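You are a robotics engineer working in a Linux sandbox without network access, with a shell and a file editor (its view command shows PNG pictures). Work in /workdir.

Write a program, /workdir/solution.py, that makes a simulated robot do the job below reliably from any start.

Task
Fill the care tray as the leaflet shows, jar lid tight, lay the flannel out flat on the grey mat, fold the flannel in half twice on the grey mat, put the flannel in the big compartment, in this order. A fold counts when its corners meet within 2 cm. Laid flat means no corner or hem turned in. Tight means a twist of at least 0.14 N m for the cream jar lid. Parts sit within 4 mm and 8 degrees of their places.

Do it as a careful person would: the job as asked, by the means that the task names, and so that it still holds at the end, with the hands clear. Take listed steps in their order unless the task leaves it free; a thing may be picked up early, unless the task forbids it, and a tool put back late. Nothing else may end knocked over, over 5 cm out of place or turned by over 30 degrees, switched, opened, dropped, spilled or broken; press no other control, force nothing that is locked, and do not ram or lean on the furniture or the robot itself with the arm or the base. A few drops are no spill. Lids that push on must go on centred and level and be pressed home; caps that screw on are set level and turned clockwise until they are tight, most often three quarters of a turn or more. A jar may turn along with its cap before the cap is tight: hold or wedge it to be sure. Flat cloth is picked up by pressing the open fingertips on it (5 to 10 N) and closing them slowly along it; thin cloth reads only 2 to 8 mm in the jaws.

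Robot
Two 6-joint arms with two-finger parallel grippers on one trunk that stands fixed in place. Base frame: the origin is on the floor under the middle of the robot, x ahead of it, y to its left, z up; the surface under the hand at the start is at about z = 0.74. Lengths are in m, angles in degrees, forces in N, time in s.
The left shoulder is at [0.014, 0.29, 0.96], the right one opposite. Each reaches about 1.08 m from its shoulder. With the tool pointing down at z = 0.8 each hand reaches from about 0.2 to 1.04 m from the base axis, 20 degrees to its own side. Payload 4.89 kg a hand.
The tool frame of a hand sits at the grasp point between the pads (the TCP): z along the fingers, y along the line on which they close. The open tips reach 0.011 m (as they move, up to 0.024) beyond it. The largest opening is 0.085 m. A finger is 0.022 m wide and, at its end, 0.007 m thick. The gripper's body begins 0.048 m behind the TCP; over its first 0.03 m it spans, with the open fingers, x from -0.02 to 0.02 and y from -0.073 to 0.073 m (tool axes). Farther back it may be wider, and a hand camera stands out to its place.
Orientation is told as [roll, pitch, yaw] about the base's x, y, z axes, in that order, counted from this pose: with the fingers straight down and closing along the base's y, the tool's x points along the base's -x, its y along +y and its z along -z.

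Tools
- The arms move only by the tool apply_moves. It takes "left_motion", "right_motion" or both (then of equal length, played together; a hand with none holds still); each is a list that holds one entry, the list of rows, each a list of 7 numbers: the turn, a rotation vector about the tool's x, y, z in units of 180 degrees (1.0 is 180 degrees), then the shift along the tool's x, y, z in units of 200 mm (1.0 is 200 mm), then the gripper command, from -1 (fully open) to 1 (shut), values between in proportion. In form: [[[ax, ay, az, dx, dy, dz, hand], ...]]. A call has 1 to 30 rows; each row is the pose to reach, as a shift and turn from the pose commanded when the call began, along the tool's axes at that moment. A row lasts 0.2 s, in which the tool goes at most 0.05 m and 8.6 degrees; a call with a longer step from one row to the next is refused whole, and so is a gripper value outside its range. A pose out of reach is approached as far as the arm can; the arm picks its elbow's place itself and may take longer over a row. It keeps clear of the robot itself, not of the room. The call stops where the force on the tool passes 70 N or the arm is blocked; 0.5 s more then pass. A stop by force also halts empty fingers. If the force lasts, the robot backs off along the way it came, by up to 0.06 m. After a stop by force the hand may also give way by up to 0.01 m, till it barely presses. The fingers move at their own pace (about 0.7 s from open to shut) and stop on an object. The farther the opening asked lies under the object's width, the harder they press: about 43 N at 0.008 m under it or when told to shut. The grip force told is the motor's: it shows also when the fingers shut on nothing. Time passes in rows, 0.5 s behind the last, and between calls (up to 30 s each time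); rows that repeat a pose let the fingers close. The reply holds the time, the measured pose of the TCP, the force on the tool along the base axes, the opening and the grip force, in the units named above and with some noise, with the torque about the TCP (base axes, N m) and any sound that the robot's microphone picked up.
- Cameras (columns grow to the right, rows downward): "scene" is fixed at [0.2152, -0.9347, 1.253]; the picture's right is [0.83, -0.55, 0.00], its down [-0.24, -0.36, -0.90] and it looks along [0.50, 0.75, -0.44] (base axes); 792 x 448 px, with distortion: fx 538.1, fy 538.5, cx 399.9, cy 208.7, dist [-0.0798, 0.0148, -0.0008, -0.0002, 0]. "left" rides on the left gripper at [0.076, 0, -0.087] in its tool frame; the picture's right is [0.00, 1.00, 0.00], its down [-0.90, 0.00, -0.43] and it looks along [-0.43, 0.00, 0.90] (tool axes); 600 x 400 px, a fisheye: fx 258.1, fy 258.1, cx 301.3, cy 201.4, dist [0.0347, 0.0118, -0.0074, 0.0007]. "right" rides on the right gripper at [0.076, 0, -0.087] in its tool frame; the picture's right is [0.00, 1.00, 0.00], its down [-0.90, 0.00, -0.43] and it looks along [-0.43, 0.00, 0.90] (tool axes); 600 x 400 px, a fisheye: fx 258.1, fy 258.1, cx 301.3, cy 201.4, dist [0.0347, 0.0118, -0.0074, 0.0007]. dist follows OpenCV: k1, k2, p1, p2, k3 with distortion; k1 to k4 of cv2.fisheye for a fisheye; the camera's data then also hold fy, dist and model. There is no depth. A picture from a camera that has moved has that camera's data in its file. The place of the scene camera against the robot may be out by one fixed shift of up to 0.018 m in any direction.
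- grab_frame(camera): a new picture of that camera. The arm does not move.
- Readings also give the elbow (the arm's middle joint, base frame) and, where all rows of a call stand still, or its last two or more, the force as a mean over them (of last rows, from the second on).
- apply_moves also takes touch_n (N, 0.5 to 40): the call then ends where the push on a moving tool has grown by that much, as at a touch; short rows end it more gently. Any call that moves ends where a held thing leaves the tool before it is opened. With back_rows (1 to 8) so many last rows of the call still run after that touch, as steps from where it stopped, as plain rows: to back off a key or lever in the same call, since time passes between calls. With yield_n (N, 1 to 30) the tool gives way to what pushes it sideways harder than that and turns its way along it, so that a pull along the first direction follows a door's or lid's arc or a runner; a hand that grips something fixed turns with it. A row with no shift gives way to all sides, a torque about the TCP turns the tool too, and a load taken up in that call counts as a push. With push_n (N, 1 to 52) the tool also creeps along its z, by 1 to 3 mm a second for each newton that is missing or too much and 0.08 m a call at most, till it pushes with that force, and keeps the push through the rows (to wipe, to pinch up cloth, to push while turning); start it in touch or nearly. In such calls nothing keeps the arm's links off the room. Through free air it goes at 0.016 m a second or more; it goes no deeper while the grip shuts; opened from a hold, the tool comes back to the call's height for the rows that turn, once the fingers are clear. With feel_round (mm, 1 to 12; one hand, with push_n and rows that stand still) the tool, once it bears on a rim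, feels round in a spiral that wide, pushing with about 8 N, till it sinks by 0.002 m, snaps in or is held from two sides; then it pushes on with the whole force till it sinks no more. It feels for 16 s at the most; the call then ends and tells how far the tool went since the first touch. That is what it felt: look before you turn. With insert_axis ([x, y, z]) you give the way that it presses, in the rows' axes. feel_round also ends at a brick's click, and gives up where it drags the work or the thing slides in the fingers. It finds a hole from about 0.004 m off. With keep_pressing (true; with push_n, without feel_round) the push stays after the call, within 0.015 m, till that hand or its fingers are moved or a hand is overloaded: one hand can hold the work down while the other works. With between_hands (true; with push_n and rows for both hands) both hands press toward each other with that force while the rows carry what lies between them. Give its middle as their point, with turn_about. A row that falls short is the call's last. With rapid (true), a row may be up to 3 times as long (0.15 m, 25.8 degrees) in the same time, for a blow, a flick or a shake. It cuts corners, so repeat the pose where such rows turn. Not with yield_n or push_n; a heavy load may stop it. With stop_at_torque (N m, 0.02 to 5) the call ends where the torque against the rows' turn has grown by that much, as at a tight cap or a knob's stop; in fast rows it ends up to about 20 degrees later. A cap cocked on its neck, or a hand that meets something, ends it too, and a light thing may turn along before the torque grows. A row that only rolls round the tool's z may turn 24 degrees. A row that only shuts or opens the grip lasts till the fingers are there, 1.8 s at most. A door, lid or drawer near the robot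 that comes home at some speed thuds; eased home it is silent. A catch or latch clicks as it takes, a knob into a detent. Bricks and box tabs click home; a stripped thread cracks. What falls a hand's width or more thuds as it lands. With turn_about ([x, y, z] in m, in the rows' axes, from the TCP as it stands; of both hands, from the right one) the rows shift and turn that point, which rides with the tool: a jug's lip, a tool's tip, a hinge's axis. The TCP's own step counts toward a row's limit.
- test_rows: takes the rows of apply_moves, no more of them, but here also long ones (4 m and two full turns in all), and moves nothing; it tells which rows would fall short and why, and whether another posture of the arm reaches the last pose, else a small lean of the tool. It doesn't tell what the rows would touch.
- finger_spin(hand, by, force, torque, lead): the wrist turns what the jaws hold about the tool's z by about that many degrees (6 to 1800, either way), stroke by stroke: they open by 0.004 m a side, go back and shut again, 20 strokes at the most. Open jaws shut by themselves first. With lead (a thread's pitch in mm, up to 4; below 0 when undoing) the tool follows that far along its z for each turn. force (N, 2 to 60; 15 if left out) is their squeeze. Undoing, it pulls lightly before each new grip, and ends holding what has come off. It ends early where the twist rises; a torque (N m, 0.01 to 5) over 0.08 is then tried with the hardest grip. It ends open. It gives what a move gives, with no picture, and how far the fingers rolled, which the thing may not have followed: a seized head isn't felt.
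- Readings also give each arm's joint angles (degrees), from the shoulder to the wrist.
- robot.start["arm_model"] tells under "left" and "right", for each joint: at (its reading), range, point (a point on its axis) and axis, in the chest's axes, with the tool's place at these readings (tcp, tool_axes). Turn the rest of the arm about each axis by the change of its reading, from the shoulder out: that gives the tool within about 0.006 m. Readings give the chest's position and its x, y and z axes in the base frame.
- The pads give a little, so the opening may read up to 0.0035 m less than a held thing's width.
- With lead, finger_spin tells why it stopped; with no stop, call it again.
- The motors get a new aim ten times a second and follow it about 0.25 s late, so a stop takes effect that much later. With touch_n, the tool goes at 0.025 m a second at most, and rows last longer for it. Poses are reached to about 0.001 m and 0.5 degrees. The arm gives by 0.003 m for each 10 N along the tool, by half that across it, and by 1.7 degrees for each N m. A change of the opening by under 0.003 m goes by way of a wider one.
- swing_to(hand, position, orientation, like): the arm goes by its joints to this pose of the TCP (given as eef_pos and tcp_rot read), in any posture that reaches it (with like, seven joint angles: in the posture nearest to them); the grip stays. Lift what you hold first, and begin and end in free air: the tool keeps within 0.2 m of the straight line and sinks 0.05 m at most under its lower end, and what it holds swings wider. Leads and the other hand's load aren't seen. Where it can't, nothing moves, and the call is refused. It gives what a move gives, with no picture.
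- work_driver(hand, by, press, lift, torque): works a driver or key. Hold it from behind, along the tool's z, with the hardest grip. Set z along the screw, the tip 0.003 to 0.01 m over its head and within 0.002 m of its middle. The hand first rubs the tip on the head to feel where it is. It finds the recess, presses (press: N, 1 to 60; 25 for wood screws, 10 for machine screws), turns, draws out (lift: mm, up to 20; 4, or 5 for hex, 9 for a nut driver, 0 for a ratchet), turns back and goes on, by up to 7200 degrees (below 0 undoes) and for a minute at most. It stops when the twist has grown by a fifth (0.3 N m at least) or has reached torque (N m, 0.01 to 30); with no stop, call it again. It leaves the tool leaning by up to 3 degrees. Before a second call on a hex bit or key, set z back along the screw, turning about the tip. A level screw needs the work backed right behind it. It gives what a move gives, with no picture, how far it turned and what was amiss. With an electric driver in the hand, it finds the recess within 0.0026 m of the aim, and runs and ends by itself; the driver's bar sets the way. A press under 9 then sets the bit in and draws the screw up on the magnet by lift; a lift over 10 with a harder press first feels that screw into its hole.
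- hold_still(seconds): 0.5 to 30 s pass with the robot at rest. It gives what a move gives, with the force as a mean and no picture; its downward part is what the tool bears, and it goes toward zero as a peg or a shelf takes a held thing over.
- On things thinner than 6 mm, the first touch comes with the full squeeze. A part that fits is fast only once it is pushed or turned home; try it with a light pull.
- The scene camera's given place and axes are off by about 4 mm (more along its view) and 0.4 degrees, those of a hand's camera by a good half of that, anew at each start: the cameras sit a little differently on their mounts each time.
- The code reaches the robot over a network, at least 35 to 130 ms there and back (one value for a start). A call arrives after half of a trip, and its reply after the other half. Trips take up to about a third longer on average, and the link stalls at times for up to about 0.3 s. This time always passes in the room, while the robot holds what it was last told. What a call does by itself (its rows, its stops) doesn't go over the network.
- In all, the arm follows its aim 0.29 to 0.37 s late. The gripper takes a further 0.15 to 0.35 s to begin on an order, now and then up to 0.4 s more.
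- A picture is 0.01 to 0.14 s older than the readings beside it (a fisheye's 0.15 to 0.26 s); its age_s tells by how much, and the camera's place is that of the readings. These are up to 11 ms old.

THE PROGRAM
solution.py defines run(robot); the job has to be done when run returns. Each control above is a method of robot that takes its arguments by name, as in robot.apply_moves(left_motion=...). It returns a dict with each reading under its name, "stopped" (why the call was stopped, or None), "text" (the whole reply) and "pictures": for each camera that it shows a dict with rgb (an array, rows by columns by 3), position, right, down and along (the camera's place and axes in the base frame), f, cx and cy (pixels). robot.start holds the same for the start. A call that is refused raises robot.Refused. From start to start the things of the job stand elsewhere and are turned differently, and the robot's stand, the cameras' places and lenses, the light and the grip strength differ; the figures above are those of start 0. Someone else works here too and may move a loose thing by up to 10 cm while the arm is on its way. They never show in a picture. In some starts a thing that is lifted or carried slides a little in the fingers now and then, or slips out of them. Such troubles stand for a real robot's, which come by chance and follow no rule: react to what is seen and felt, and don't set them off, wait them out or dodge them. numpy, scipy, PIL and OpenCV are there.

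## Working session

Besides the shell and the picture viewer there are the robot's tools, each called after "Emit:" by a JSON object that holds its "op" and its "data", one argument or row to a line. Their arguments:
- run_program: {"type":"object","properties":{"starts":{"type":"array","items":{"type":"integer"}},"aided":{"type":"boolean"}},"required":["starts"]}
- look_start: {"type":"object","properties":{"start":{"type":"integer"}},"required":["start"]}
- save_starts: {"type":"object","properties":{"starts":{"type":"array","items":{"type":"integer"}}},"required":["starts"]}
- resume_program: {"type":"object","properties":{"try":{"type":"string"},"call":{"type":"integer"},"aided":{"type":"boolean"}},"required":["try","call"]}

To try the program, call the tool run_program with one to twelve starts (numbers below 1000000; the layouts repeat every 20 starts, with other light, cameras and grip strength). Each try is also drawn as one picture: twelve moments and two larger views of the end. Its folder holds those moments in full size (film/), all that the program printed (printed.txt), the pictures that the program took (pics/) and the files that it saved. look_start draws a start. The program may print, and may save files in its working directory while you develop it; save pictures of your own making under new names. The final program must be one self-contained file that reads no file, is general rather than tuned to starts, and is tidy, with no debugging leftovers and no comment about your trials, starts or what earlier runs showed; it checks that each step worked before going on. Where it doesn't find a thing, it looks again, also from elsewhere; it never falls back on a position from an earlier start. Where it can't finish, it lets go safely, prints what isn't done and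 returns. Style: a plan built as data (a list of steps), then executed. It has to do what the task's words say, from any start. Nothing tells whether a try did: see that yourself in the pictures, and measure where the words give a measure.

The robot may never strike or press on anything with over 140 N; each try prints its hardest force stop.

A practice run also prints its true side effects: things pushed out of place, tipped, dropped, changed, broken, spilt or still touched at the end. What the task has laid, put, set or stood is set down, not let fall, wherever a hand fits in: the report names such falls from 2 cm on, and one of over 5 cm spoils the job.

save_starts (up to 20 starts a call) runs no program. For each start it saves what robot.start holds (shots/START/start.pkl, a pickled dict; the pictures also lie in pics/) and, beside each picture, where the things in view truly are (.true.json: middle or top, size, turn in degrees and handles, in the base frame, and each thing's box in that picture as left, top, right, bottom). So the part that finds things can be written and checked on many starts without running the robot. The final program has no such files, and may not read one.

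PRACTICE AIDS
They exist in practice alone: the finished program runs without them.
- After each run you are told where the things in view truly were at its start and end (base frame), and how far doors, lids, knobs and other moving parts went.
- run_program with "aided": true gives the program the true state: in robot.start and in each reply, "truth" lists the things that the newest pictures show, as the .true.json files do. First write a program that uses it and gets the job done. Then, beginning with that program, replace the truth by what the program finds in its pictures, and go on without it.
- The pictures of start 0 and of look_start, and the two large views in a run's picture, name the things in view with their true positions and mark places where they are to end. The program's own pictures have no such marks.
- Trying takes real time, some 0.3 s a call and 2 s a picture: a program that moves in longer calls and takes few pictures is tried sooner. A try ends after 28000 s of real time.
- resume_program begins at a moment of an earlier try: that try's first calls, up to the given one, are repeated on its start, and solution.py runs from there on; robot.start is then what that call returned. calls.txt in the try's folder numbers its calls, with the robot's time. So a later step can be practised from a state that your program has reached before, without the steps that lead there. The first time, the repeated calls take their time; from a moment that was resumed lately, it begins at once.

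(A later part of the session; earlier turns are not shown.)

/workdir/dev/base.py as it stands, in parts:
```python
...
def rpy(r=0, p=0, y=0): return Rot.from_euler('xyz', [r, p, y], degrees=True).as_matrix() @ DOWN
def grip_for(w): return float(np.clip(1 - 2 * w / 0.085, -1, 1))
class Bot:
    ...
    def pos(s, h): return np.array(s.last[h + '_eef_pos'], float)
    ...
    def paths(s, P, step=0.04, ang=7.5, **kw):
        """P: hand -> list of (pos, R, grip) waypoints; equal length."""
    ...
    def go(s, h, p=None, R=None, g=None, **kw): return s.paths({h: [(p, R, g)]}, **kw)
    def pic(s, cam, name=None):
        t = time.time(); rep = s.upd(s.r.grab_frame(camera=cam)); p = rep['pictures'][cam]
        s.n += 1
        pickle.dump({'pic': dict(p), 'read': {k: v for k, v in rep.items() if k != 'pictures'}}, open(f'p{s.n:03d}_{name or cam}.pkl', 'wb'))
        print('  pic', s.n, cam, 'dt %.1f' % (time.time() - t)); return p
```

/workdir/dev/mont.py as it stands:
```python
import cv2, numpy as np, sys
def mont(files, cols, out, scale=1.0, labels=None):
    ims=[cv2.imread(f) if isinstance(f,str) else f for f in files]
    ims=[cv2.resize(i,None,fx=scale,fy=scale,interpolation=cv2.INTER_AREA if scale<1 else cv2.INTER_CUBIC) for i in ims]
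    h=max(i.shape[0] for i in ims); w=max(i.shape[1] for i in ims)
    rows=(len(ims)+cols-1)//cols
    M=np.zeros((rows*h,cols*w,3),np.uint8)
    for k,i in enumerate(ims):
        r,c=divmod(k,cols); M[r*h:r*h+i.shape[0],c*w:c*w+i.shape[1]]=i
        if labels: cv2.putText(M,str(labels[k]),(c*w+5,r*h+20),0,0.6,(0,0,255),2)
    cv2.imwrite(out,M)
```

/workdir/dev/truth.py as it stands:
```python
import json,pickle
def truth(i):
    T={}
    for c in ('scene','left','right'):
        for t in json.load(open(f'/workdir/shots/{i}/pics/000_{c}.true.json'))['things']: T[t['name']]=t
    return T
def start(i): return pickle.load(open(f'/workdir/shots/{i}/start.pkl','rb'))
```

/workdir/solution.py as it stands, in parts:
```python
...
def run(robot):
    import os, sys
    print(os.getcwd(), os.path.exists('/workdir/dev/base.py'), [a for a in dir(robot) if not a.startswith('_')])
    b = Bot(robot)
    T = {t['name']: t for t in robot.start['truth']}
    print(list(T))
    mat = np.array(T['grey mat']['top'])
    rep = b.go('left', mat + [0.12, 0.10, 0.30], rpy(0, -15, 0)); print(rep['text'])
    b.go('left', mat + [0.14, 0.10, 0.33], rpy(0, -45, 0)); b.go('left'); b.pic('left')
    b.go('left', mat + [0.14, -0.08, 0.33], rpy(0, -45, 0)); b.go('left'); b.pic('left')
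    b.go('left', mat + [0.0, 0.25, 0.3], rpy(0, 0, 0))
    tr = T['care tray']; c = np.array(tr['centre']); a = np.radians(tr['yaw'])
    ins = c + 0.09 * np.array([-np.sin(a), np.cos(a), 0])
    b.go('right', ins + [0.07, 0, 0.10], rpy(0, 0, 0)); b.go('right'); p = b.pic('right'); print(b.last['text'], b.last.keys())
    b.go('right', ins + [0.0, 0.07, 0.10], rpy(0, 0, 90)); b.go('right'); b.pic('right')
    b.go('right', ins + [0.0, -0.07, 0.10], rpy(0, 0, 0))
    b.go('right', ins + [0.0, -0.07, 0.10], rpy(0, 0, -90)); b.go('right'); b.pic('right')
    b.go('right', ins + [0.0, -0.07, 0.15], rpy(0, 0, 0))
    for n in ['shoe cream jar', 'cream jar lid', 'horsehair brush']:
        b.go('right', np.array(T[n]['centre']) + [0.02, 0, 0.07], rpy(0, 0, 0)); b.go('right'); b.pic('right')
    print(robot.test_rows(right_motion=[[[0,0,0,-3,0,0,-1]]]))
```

Emit:
{"op": "run_program", "data": {
  "starts": [1],
  "aided": true
}}

```text
start 1: the program ran to its end; ended at 38 s after 29 calls; force stops 0; side effects: none; picture: runs/003_start1/film.png
truly, at the start (base frame, m): care tray middle [0.606, -0.196, 0.756], turned -88.0 degrees; black polish tin middle [0.585, -0.341, 0.751], turned -90.0 degrees; brown polish tin middle [0.746, -0.432, 0.751], turned 10.0 degrees; suede block middle [0.607, -0.442, 0.753], turned -165.0 degrees; horsehair brush middle [0.704, -0.35, 0.756], turned -16.0 degrees; shoe cream jar middle [0.825, -0.324, 0.762], turned 128.0 degrees; cream jar lid middle [0.521, -0.509, 0.747], turned -135.0 degrees; flannel middle [0.676, 0.332, 0.758], its own corners [[0.576, 0.344, 0.741], [0.675, 0.302, 0.741], [0.76, 0.264, 0.744], [0.683, 0.407, 0.741]], 25% lying open; grey mat top [0.678, 0.095, 0.742], turned -90.0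 degrees; big compartment top [0.534, -0.199, 0.746], turned -88.0 degrees; heel trim middle [0.651, -0.603, 0.756], turned -90.0 degrees; heel block middle [0.567, -0.603, 0.754], turned -90.0 degrees; leaflet middle [0.947, 0.12, 0.873], turned -90.0 degrees; heel lift middle [0.735, -0.603, 0.752], turned -90.0 degrees
truly, at the end (base frame, m): care tray middle [0.606, -0.196, 0.756], turned -88.0 degrees; black polish tin middle [0.585, -0.341, 0.751], turned -90.0 degrees; brown polish tin middle [0.746, -0.432, 0.751], turned 10.0 degrees; suede block middle [0.607, -0.442, 0.753], turned -165.0 degrees; horsehair brush middle [0.704, -0.35, 0.756], turned -16.0 degrees; shoe cream jar middle [0.816, -0.398, 0.762], turned 128.0 degrees; cream jar lid middle [0.521, -0.509, 0.747], turned -135.0 degrees; flannel middle [0.676, 0.332, 0.758], its own corners [[0.576, 0.344, 0.741], [0.675, 0.302, 0.741], [0.76, 0.264, 0.744], [0.683, 0.407, 0.741]], 25% lying open; big compartment top [0.534, -0.199, 0.746], turned -88.0 degrees; heel lift middle [0.735, -0.603, 0.752], turned -90.0 degrees; heel trim middle [0.651, -0.603, 0.756], turned -90.0 degrees; heel tip middle [0.819, -0.603, 0.758], turned -90.0 degrees; heel block middle [0.567, -0.603, 0.754], turned -90.0 degrees; cork filler middle [0.743, -0.681, 0.755], turned -90.0 degrees; grip pad middle [0.821, -0.681, 0.756], turned -90.0 degrees; parts board middle [0.693, -0.685, 0.765], turned -90.0 degrees
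(1 is at the shoulder); short by 0.347 m and 0.0 degrees; no clear posture reaches the last pose from here)', 'truth': [{'name': 'care tray', 'centre': [0.606, -0.196, 0.756], 'size': [0.192, 0.336, 0.032], 'yaw': -88.0, 'tilt': 0, 'foot_top_z': [0.74, 0.772]}, {'name': 'black polish tin', 'centre': [0.585, -0.341, 0.751], 'size': [0.054, 0.054, 0.023], 'yaw': -90.0, 'tilt': 0, 'foot_top_z': [0.74, 0.763]}, {'name': 'brown polish tin', 'centre': [0.746, -0.432, 0.751], 'size': [0.054, 0.054, 0.023], 'yaw': 10.0, 'tilt': 0, 'foot_top_z': [0.74, 0.763]}, {'name': 'suede block', 'centre': [0.607, -0.442, 0.753], 'size': [0.021, 0.05, 0.026], 'yaw': -165.0, 'tilt': 0, 'foot_top_z': [0.74, 0.766]}, {'name': 'horsehair brush', 'centre': [0.704, -0.35, 0.756], 'size': [0.1, 0.034, 0.032], 'yaw': -16.0, 'tilt': 0, 'foot_top_z': [0.74, 0.772]}, {'name': 'shoe cream jar', 'centre': [0.816, -0.398, 0.762], 'size': [0.044, 0.044, 0.044], 'yaw': 128.0, 'tilt': 0, 'foot_top_z': [0.74, 0.784]}, {'name': 'cream jar lid', 'centre': [0.521, -0.509, 0.747], 'size': [0.041, 0.041, 0.014], 'yaw': -135.0, 'tilt': 0, 'foot_top_z': [0.74, 0.754]}, {'name': 'flannel', 'centre': [0.676, 0.332, 0.758], 'corners': [[0.58, 0.313, 0.745], [0.76, 0.264, 0.744], [0.776, 0.34, 0.744], [0.692, 0.422, 0.747]], 'top_z': 0.791, 'own_corners': [[0.576, 0.344, 0.741], [0.675, 0.302, 0.741], [0.76, 0.264, 0.744], [0.683, 0.407, 0.741]], 'lies_open': 0.25}, {'name': 'grey mat', 'top': [0.678, 0.095, 0.742], 'size': [0.35, 0.33], 'yaw': -90.0}, {'name': 'big compartment', 'top': [0.534, -0.199, 0.746], 'size': [0.18, 0.18], 'yaw': -88.0}, {'name': 'heel lift', 'centre': [0.735, -0.603, 0.752], 'size': [0.045, 0.049, 0.012], 'yaw': -90.0, 'tilt': 0, 'foot_top_z': [0.746, 0.758]}, {'name': 'heel trim', 'centre': [0.651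, -0.603, 0.756], 'size': [0.046, 0.05, 0.004], 'yaw': -90.0, 'tilt': 0, 'foot_top_z': [0.754, 0.758]}, {'name': 'heel tip', 'centre': [0.819, -0.603, 0.758], 'size': [0.042, 0.047, 0.008], 'yaw': -90.0, 'tilt': 0, 'foot_top_z': [0.754, 0.762]}, {'name': 'heel block', 'centre': [0.567, -0.603, 0.754], 'size': [0.051, 0.055, 0.016], 'yaw': -90.0, 'tilt': 0, 'foot_top_z': [0.746, 0.762]}, {'name': 'cork filler', 'centre': [0.743, -0.681, 0.755], 'size': [0.041, 0.046, 0.003], 'yaw': -90.0, 'tilt': 0, 'foot_top_z': [0.754, 0.757]}, {'name': 'grip pad', 'centre': [0.821, -0.681, 0.756], 'size': [0.041, 0.046, 0.005], 'yaw': -90.0, 'tilt': 0, 'foot_top_z': [0.754, 0.759]}], 'pictures': {}}
```

```bash
cd /workdir; ls -R runs/003_start1 | head -70; cut -c1-400 runs/003_start1/printed.txt; cat runs/003_start1/calls.txt | head -8
```

```text
runs/003_start1:
calls.txt
film
film.png
p001_left.pkl
p002_left.pkl
p003_right.pkl
p004_right.pkl
p005_right.pkl
p006_right.pkl
p007_right.pkl
p008_right.pkl
pics
printed.txt
solution.py

runs/003_start1/film:
00_0s.png
01_7s.png
02_7s.png
03_13s.png
04_18s.png
05_18s.png
06_24s.png
07_24s.png
08_30s.png
09_37s.png
10_37s.png
11_38s.png

runs/003_start1/pics:
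000_left.json
000_left.png
000_right.json
000_right.png
000_scene.json
000_scene.png
004_left.json
004_left.png
008_left.json
008_left.png
013_right.json
013_right.png
017_right.json
017_right.png
022_right.json
022_right.png
027_right.json
027_right.png
030_right.json
030_right.png
034_right.json
034_right.png
/workdir/runs/003_start1 True ['Refused', 'start']
['care tray', 'black polish tin', 'brown polish tin', 'suede block', 'horsehair brush', 'shoe cream jar', 'cream jar lid', 'flannel', 'grey mat', 'big compartment', 'heel trim', 'heel block', 'leaflet', 'heel lift']
  mv {'left': ([0.7977, 0.1966, 1.041], [-0.1, -14.9, 0.0], [0.3, -0.8, -0.2], 0.0854)} stop None clk 2.1 dt 1.3 []
clock: 2.1
left_eef_pos: [0.7977, 0.1966, 1.041]
left_tcp_rot: [-0.1, -14.9, 0.0]
left_force: [0.3, -0.8, -0.2]
left_moment: [0.01, 0.02, 0.02]
left_width: 0.0854
left_finger_force: 0.0
left_joint angles: [7.4, 30.7, 0.0, 70.4, 115.9, 91.8, 7.2]
left_elbow: [0.2745, 0.3826, 1.3232]
right_eef_pos: [0.6185, -0.3305, 1.0807]
right_tcp_rot: [0.0, 0.0, 0.0]
right_force: [0.3, 0.0, 0.1]
right_moment: [-0.01, 0.01, 0.02]
right_width: 0.0853
right_finger_force: 0.1
right_joint angles: [-4.6, 8.3, 0.0, 90.2, 98.5, 90.0, -4.6]
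right_elbow: [0.125, -0.4192, 1.3807]
left joints allow a turn about the tool's z of: [180.0, -160.0]
chest position: [0.0001, 0.0, 0.96]
chest axes: [[1.0, 0.0, 0.0], [0.0, 1.0, 0.0], [0.0, 0.0, 1.0]]
  mv {'left': ([0.8186, 0.1944, 1.0733], [0.0, -45.0, 0.0], [-0.5, 0.5, 0.4], 0.0854)} stop None clk 3.9 dt 1.2 []
  mv {'left': ([0.8187, 0.1943, 1.0731], [0.0, -45.0, 0.0], [0.2, 0.3, 0.9], 0.0854)} stop None clk 4.8 dt 0.6 []
  pic 1 left dt 1.5
  mv {'left': ([0.8173, 0.0166, 1.0718], [0.1, -44.9, -0.1], [0.2, -0.5, 0.3], 0.0854)} stop None clk 6.7 dt 2.2 []
  mv {'left': ([0.8173, 0.0167, 1.0716], [0.0, -45.0, 0.0], [0.2, 0.3, 0.8], 0.0854)} stop None clk 7.7 dt 1.5 []
  pic 2 left dt 1.7
  mv {'left': ([0.678, 0.3413, 1.0419], [-0.2, -0.5, -0.2], [0.6, 0.1, -1.2], 0.0854)} stop None clk 10.5 dt 2.2 []
  mv {'right': ([0.7644, -0.1916, 0.8547], [-0.1, 0.1, 0.1], [0.1, 1.2, 0.3], 0.0853)} stop None clk 12.9 dt 1.5 []
  mv {'right': ([0.7644, -0.1918, 0.8545], [0.0, 0.0, 0.0], [0.0, 0.9, -0.8], 0.0853)} stop None clk 13.8 dt 1.5 []
  pic 3 right dt 1.2
taken dict_keys(['stopped', 'text', 'clock', 'left_eef_pos', 'left_tcp_rot', 'left_force', 'left_moment', 'left_width', 'left_finger_force', 'left_joint angles', 'left_elbow', 'right_eef_pos', 'right_tcp_rot', 'right_force', 'right_moment', 'right_width', 'right_finger_force', 'right_joint angles', 'right_elbow', 'chest position', 'chest axes', 'truth', 'pictures', 'arm_model', "left joints allow 
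  mv {'right': ([0.6979, -0.1243, 0.8577], [-0.2, 0.0, 90.0], [0.5, 0.3, 0.1], 0.0853)} stop None clk 17.0 dt 2.2 []
  mv {'right': ([0.6978, -0.1243, 0.8576], [-0.2, -0.1, 89.9], [-0.1, 0.8, 0.5], 0.0853)} stop None clk 18.0 dt 0.7 []
  pic 4 right dt 2.1
  mv {'right': ([0.6954, -0.2629, 0.8557], [-0.1, -0.1, 0.0], [0.4, -1.3, 0.0], 0.0853)} stop None clk 21.2 dt 2.7 []
  mv {'right': ([0.6961, -0.2625, 0.856], [-0.2, -0.1, -89.8], [0.1, 0.0, 0.2], 0.0853)} stop None clk 24.4 dt 2.0 []
  mv {'right': ([0.6961, -0.2626, 0.8561], [-0.2, -0.1, -89.7], [-0.2, 0.6, -0.8], 0.0853)} stop None clk 25.3 dt 1.2 []
  pic 5 right dt 1.1
  mv {'right': ([0.6962, -0.263, 0.906], [0.1, 0.0, -0.1], [0.6, 0.1, -0.7], 0.0853)} stop None clk 28.6 dt 2.0 []
  mv {'right': ([0.8464, -0.3239, 0.8311], [0.1, 0.2, -0.1], [-0.8, -0.4, -0.6], 0.0853)} stop None clk 30.3 dt 1.3 []
  mv {'right': ([0.8463, -0.3239, 0.8311], [0.1, 0.0, -0.1], [0.0, 0.2, -0.4], 0.0853)} stop None clk 31.2 dt 1.2 []
  pic 6 right dt 1.1
  mv {'right': ([0.5392, -0.5103, 0.819], [0.2, -0.2, -0.1], [-1.3, 0.1, 0.1], 0.0853)} stop None clk 33.9 dt 1.6 []
  mv {'right': ([0.5394, -0.5099, 0.8193], [0.1, 0.0, -0.1], [-0.1, 0.1, -0.1], 0.0853)} stop None clk 34.8 dt 0.7 []
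  pic 7 right dt 1.3
  mv {'right': ([0.7245, -0.3479, 0.8255], [0.0, 0.2, -0.1], [0.2, 0.5, 0.9], 0.0853)} stop None clk 37.0 dt 1.8 []
  mv {'right': ([0.7243, -0.3483, 0.8253], [0.1, 0.0, -0.1], [-0.4, -0.3, 0.4], 0.0853)} stop None clk 38.0 dt 1.4 []
  pic 8 right dt 1.2
{'stopped': None, 'text': 'right hand would fall short: row 1 (row 1: joint 3 at its end (1 is at the shoulder); short by 0.347 m and 0.0 degrees; no clear posture reaches the last pose from here)', 'right hand would fall short': 'row 1 (row 1: joint 3 at its end (1 is at the shoulder); short by 0.347 m and 0.0 degrees; no clear posture reaches the last pose from here)', 'truth': [{'name': 'care t
1 2.1 s apply_moves
2 3.9 s apply_moves
3 4.8 s apply_moves
4 4.9 s grab_frame
5 6.7 s apply_moves
6 7.7 s apply_moves
7 7.7 s grab_frame
8 10.5 s apply_moves
```

View /workdir/runs/003_start1/film.png

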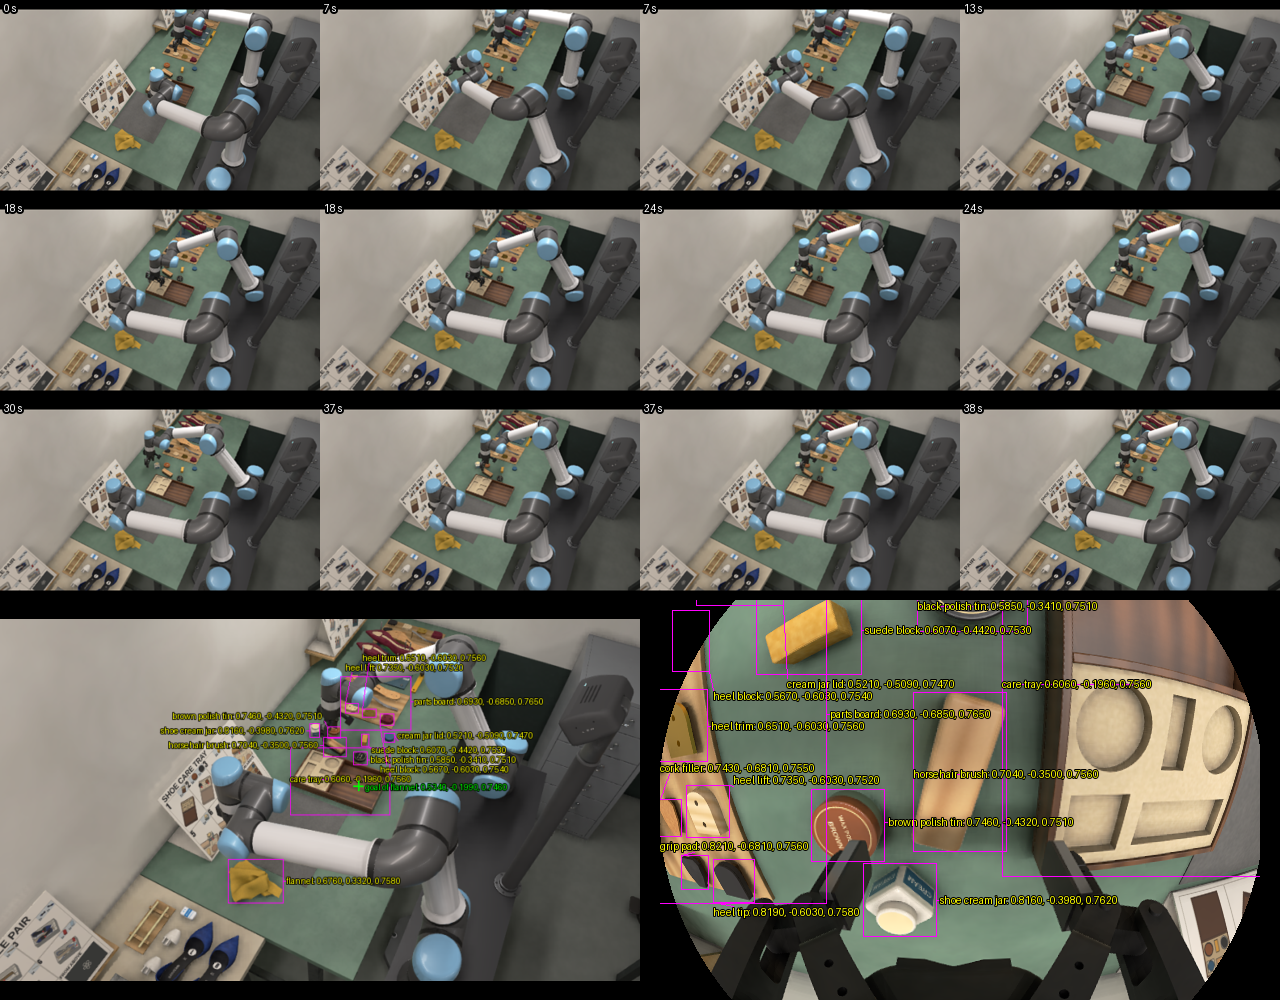

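```bash
cd /workdir; python3 -c "
import sys; sys.path.insert(0,'dev')
from mont import *
d='runs/003_start1/pics/'
mont([cv2.rotate(cv2.imread(d+f),cv2.ROTATE_180) for f in ['004_left.png','008_left.png']],1,'view/a.png',2.2)
mont([d+f for f in ['013_right.png','017_right.png','027_right.png','030_right.png']],2,'view/b.png',1.6)
"
```

```text
(no output)
```

View /workdir/view/a.png

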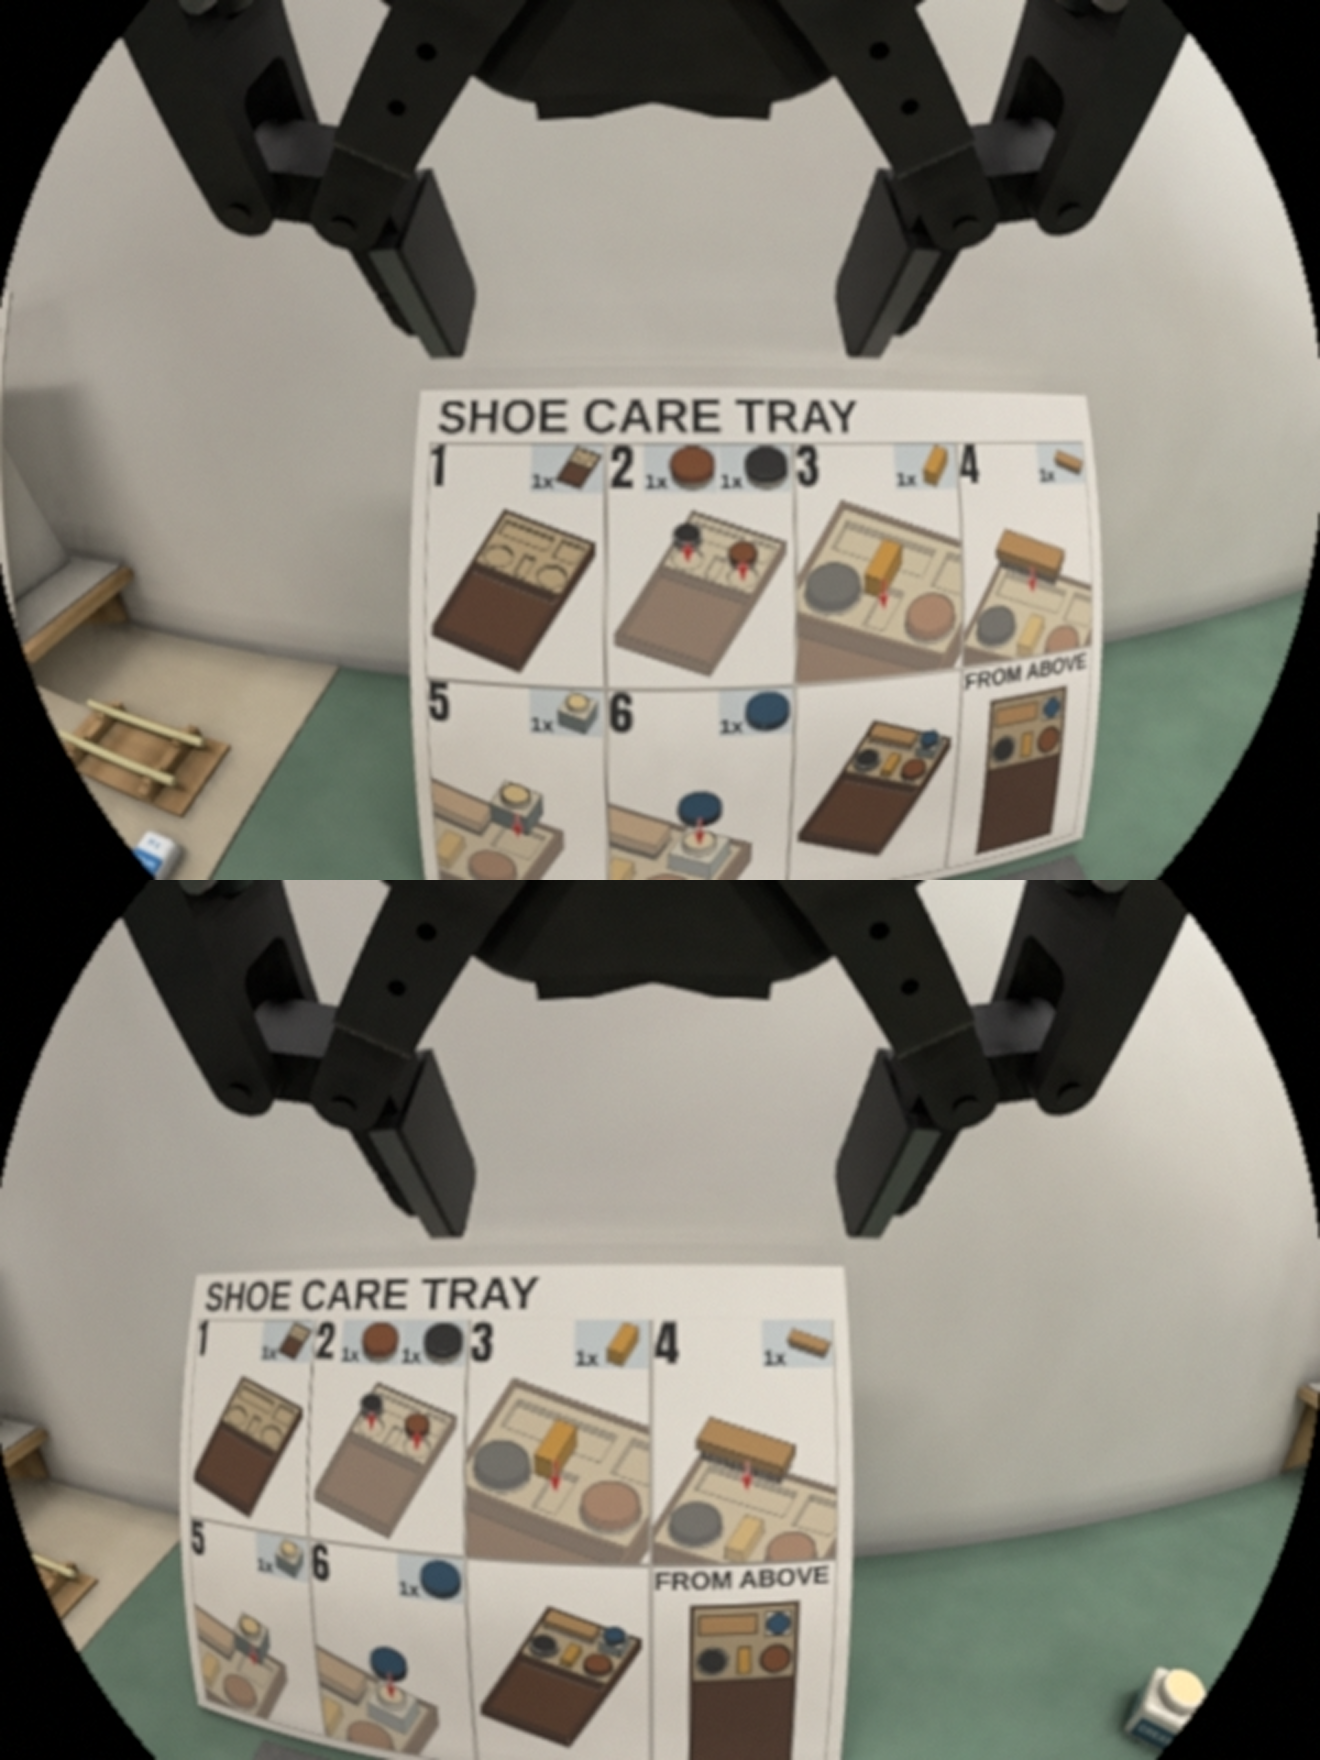

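View /workdir/view/b.png

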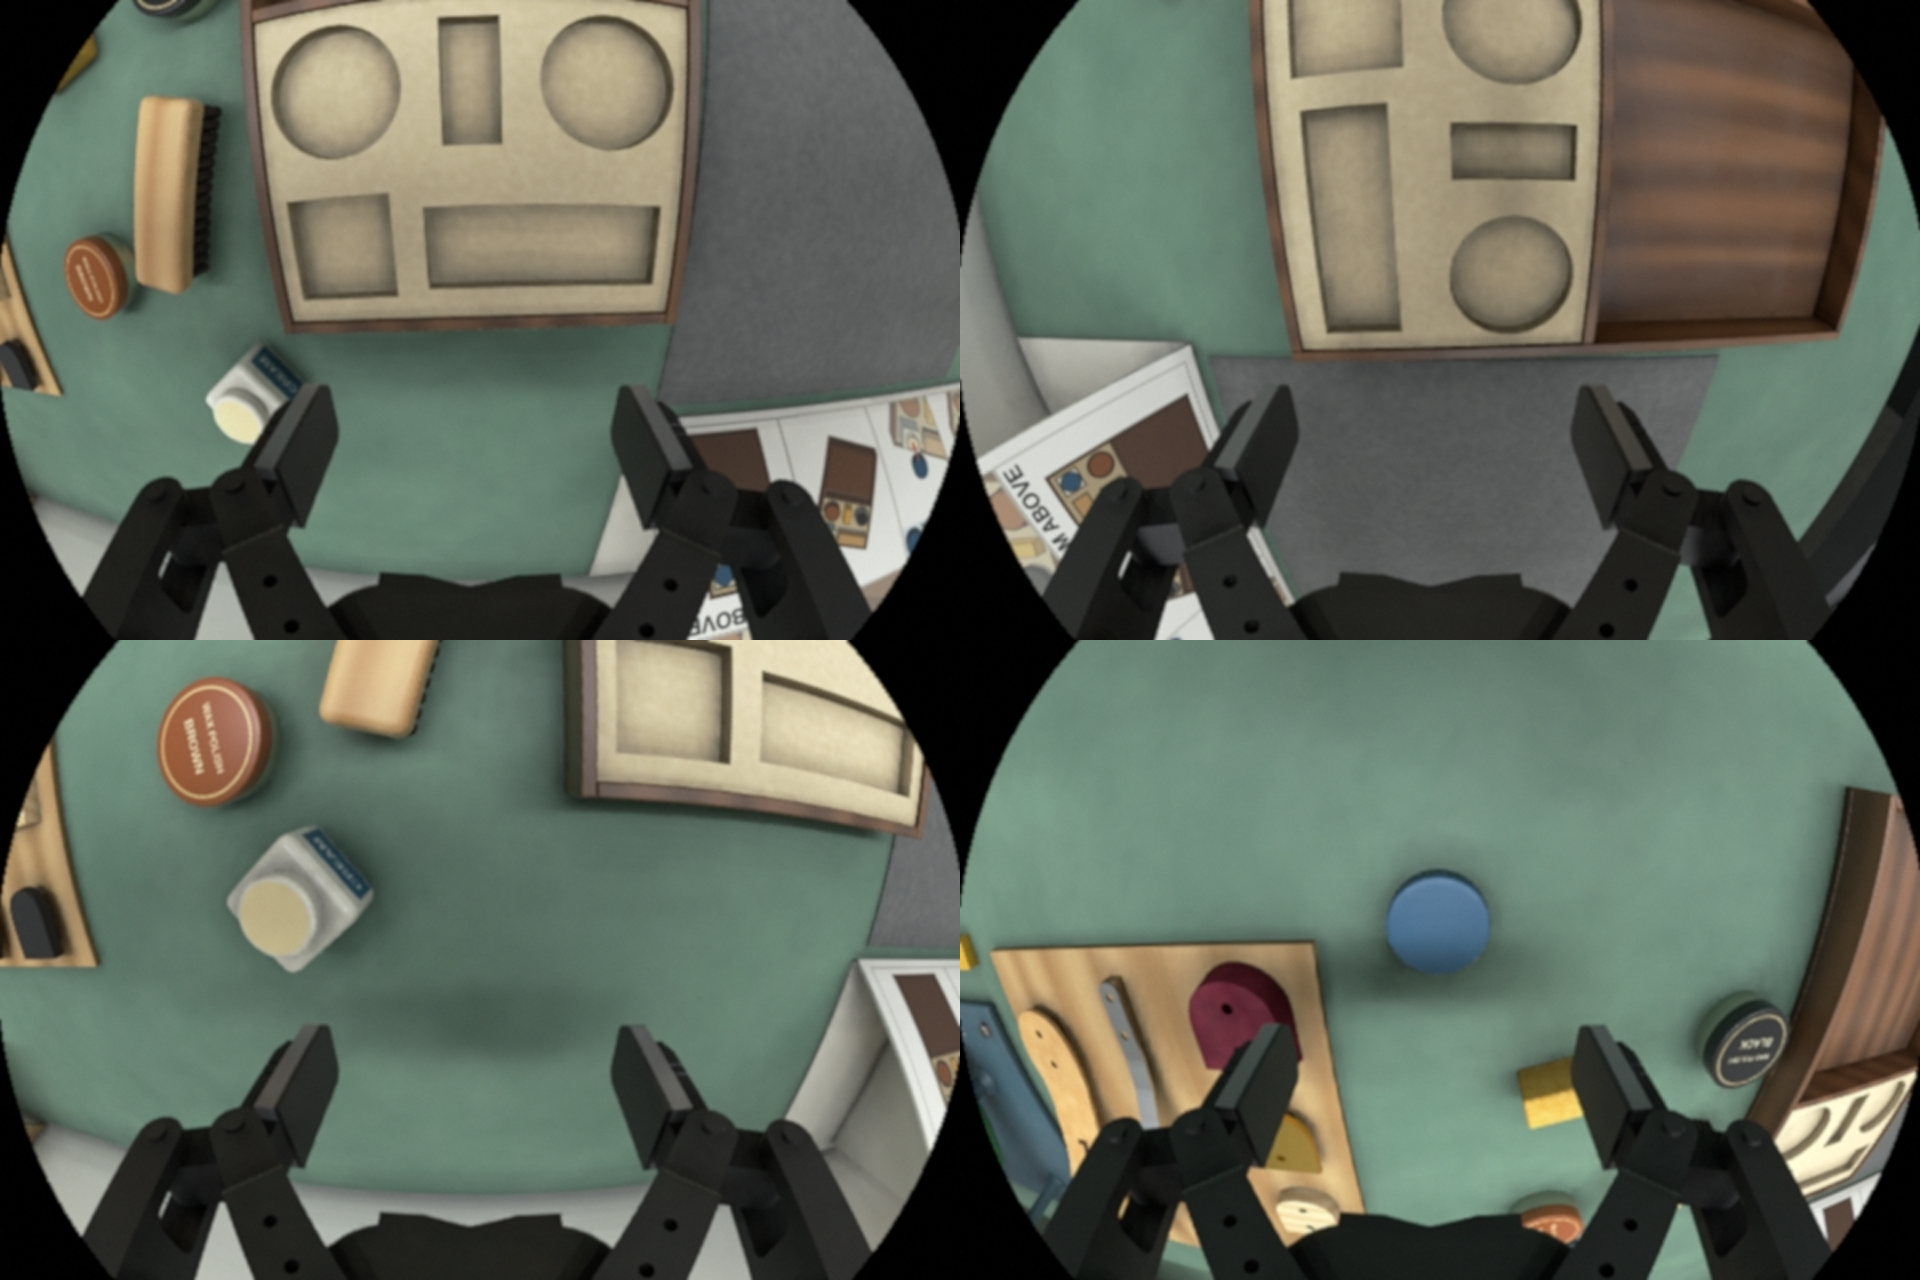

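```bash
cd /workdir; cat > dev/cam.py <<'E'
import numpy as np, cv2, json
def project(pic, P):
    P = np.asarray(P, float); d = P - np.asarray(pic['position'])
    x, y, z = d @ np.asarray(pic['right']), d @ np.asarray(pic['down']), d @ np.asarray(pic['along'])
    k = pic['dist']
    if pic['model'] == 'fisheye':
        r = np.hypot(x, y) + 1e-12; t = np.arctan2(r, z); t2 = t * t
        s = t * (1 + t2 * (k[0] + t2 * (k[1] + t2 * (k[2] + t2 * k[3])))) / r
        u, v = x * s, y * s
    else:
        z = np.maximum(z, 1e-3); x, y = x / z, y / z; r2 = x * x + y * y
        s = 1 + r2 * (k[0] + r2 * (k[1] + r2 * k[4]))
        u = x * s + 2 * k[2] * x * y + k[3] * (r2 + 2 * x * x); v = y * s + k[2] * (r2 + 2 * y * y) + 2 * k[3] * x * y
    return np.stack([pic['f'] * u + pic['cx'], pic['fy'] * v + pic['cy']], -1)
def ortho(pic, c, half, z, res=0.001):
    """rows: +x up ; cols: +y left (as seen by the robot)"""
    hx, hy = (half, half) if np.isscalar(half) else half
    X = c[0] + hx - np.arange(int(2 * hx / res)) * res; Y = c[1] + hy - np.arange(int(2 * hy / res)) * res
    P = np.stack(np.broadcast_arrays(X[:, None], Y[None, :], z), -1)
    uv = project(pic, P).astype(np.float32)
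    im = cv2.remap(np.ascontiguousarray(pic['rgb'][..., ::-1]), uv[..., 0], uv[..., 1], cv2.INTER_CUBIC)
    return im, (lambda p: (int(round((c[1] + hy - p[1]) / res)), int(round((c[0] + hx - p[0]) / res))))
def loadpic(f):
    d = json.load(open(f[:-4] + '.json')); d['rgb'] = cv2.imread(f)[..., ::-1].copy(); return d
E
python3 - <<'E'
import sys; sys.path.insert(0,'/workdir/dev')
from truth import *; from cam import *; from mont import *
ims=[]
for i in range(20):
    t=truth(i)['flannel']; p=start(i)['pictures']['left']
    im,px=ortho(p,t['centre'],0.15,0.75,0.0008)
    for k,c in enumerate(t['own_corners']): cv2.circle(im,px(c),4,(0,0,255),-1); cv2.putText(im,str(k),px(c),0,0.6,(255,0,0),2)
    ims.append(im)
mont(ims,5,'/workdir/view/a.png',1,list(range(20)))
E
cat > dev/t2.py <<'E'
def fl(b, tag=''):
    for t in b.last['truth']:
        if t['name'] == 'flannel':
            c = np.array(t['own_corners']); print('FL', tag, c.tolist(), 'open', t['lies_open'], 'top', t['top_z'], 'sides', np.linalg.norm(c - np.roll(c, 1, 0), axis=1).round(3)); return c
def pinch(b, h, p, yaw, w=0.04, push=7):
    b.go(h, [p[0], p[1], 0.86], rpy(0, 0, yaw), grip_for(w))
    b.go(h, [p[0], p[1], 0.785])
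    b.go(h, [p[0], p[1], 0.75], touch_n=5, step=0.005)
    P = [(None, None, g) for g in np.linspace(grip_for(w), 1, 10)] + [(None, None, 1)] * 2
    b.paths({h: P}, push_n=push)
def run(robot):
    b = Bot(robot)
    T = {t['name']: t for t in robot.start['truth']}
    mat = np.array(T['grey mat']['top']); c = fl(b); m = np.array(T['flannel']['centre'])
    b.go('left', [m[0] + 0.06, m[1], 0.88], rpy()); b.pic('left'); c = fl(b)
    d = m - c[2]; d /= np.linalg.norm(d)
    pinch(b, 'left', c[2] + 0.02 * d, 0)
    b.pic('left')
    b.go('left', b.pos('left') + [0, 0, 0.1]); b.pic('left'); fl(b)
    b.go('left', [mat[0], mat[1] + 0.05, 1.22]); b.pic('left'); fl(b)
    b.go('right', [mat[0], mat[1] - 0.22, 0.98], rpy(0, 0, 0) )
    b.go('right', [mat[0], mat[1] - 0.25, 0.98], rpy(0, -60, 90)); b.pic('right'); fl(b)
    for yaw in (45, 90):
        b.go('left', None, rpy(0, 0, yaw)); b.go('left'); b.pic('right'); fl(b)
    b.go('left', None, rpy(0, 0, 0))
    b.go('right', [mat[0], mat[1] - 0.35, 1.0], rpy(0, 0, 0) )
    b.paths({'left': [([mat[0] + 0.13, mat[1], 1.10], None, None), ([mat[0] + 0.1, mat[1], 1.03], None, None), ([mat[0] - 0.2, mat[1], 0.78], None, None)]}, step=0.02)
    b.go('left', None, None, -1); b.go('left', [mat[0] + 0.04, mat[1], 0.98]); b.pic('left'); fl(b)
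E
cat dev/base.py dev/t2.py > solution.py
```

```text
(no output)
```

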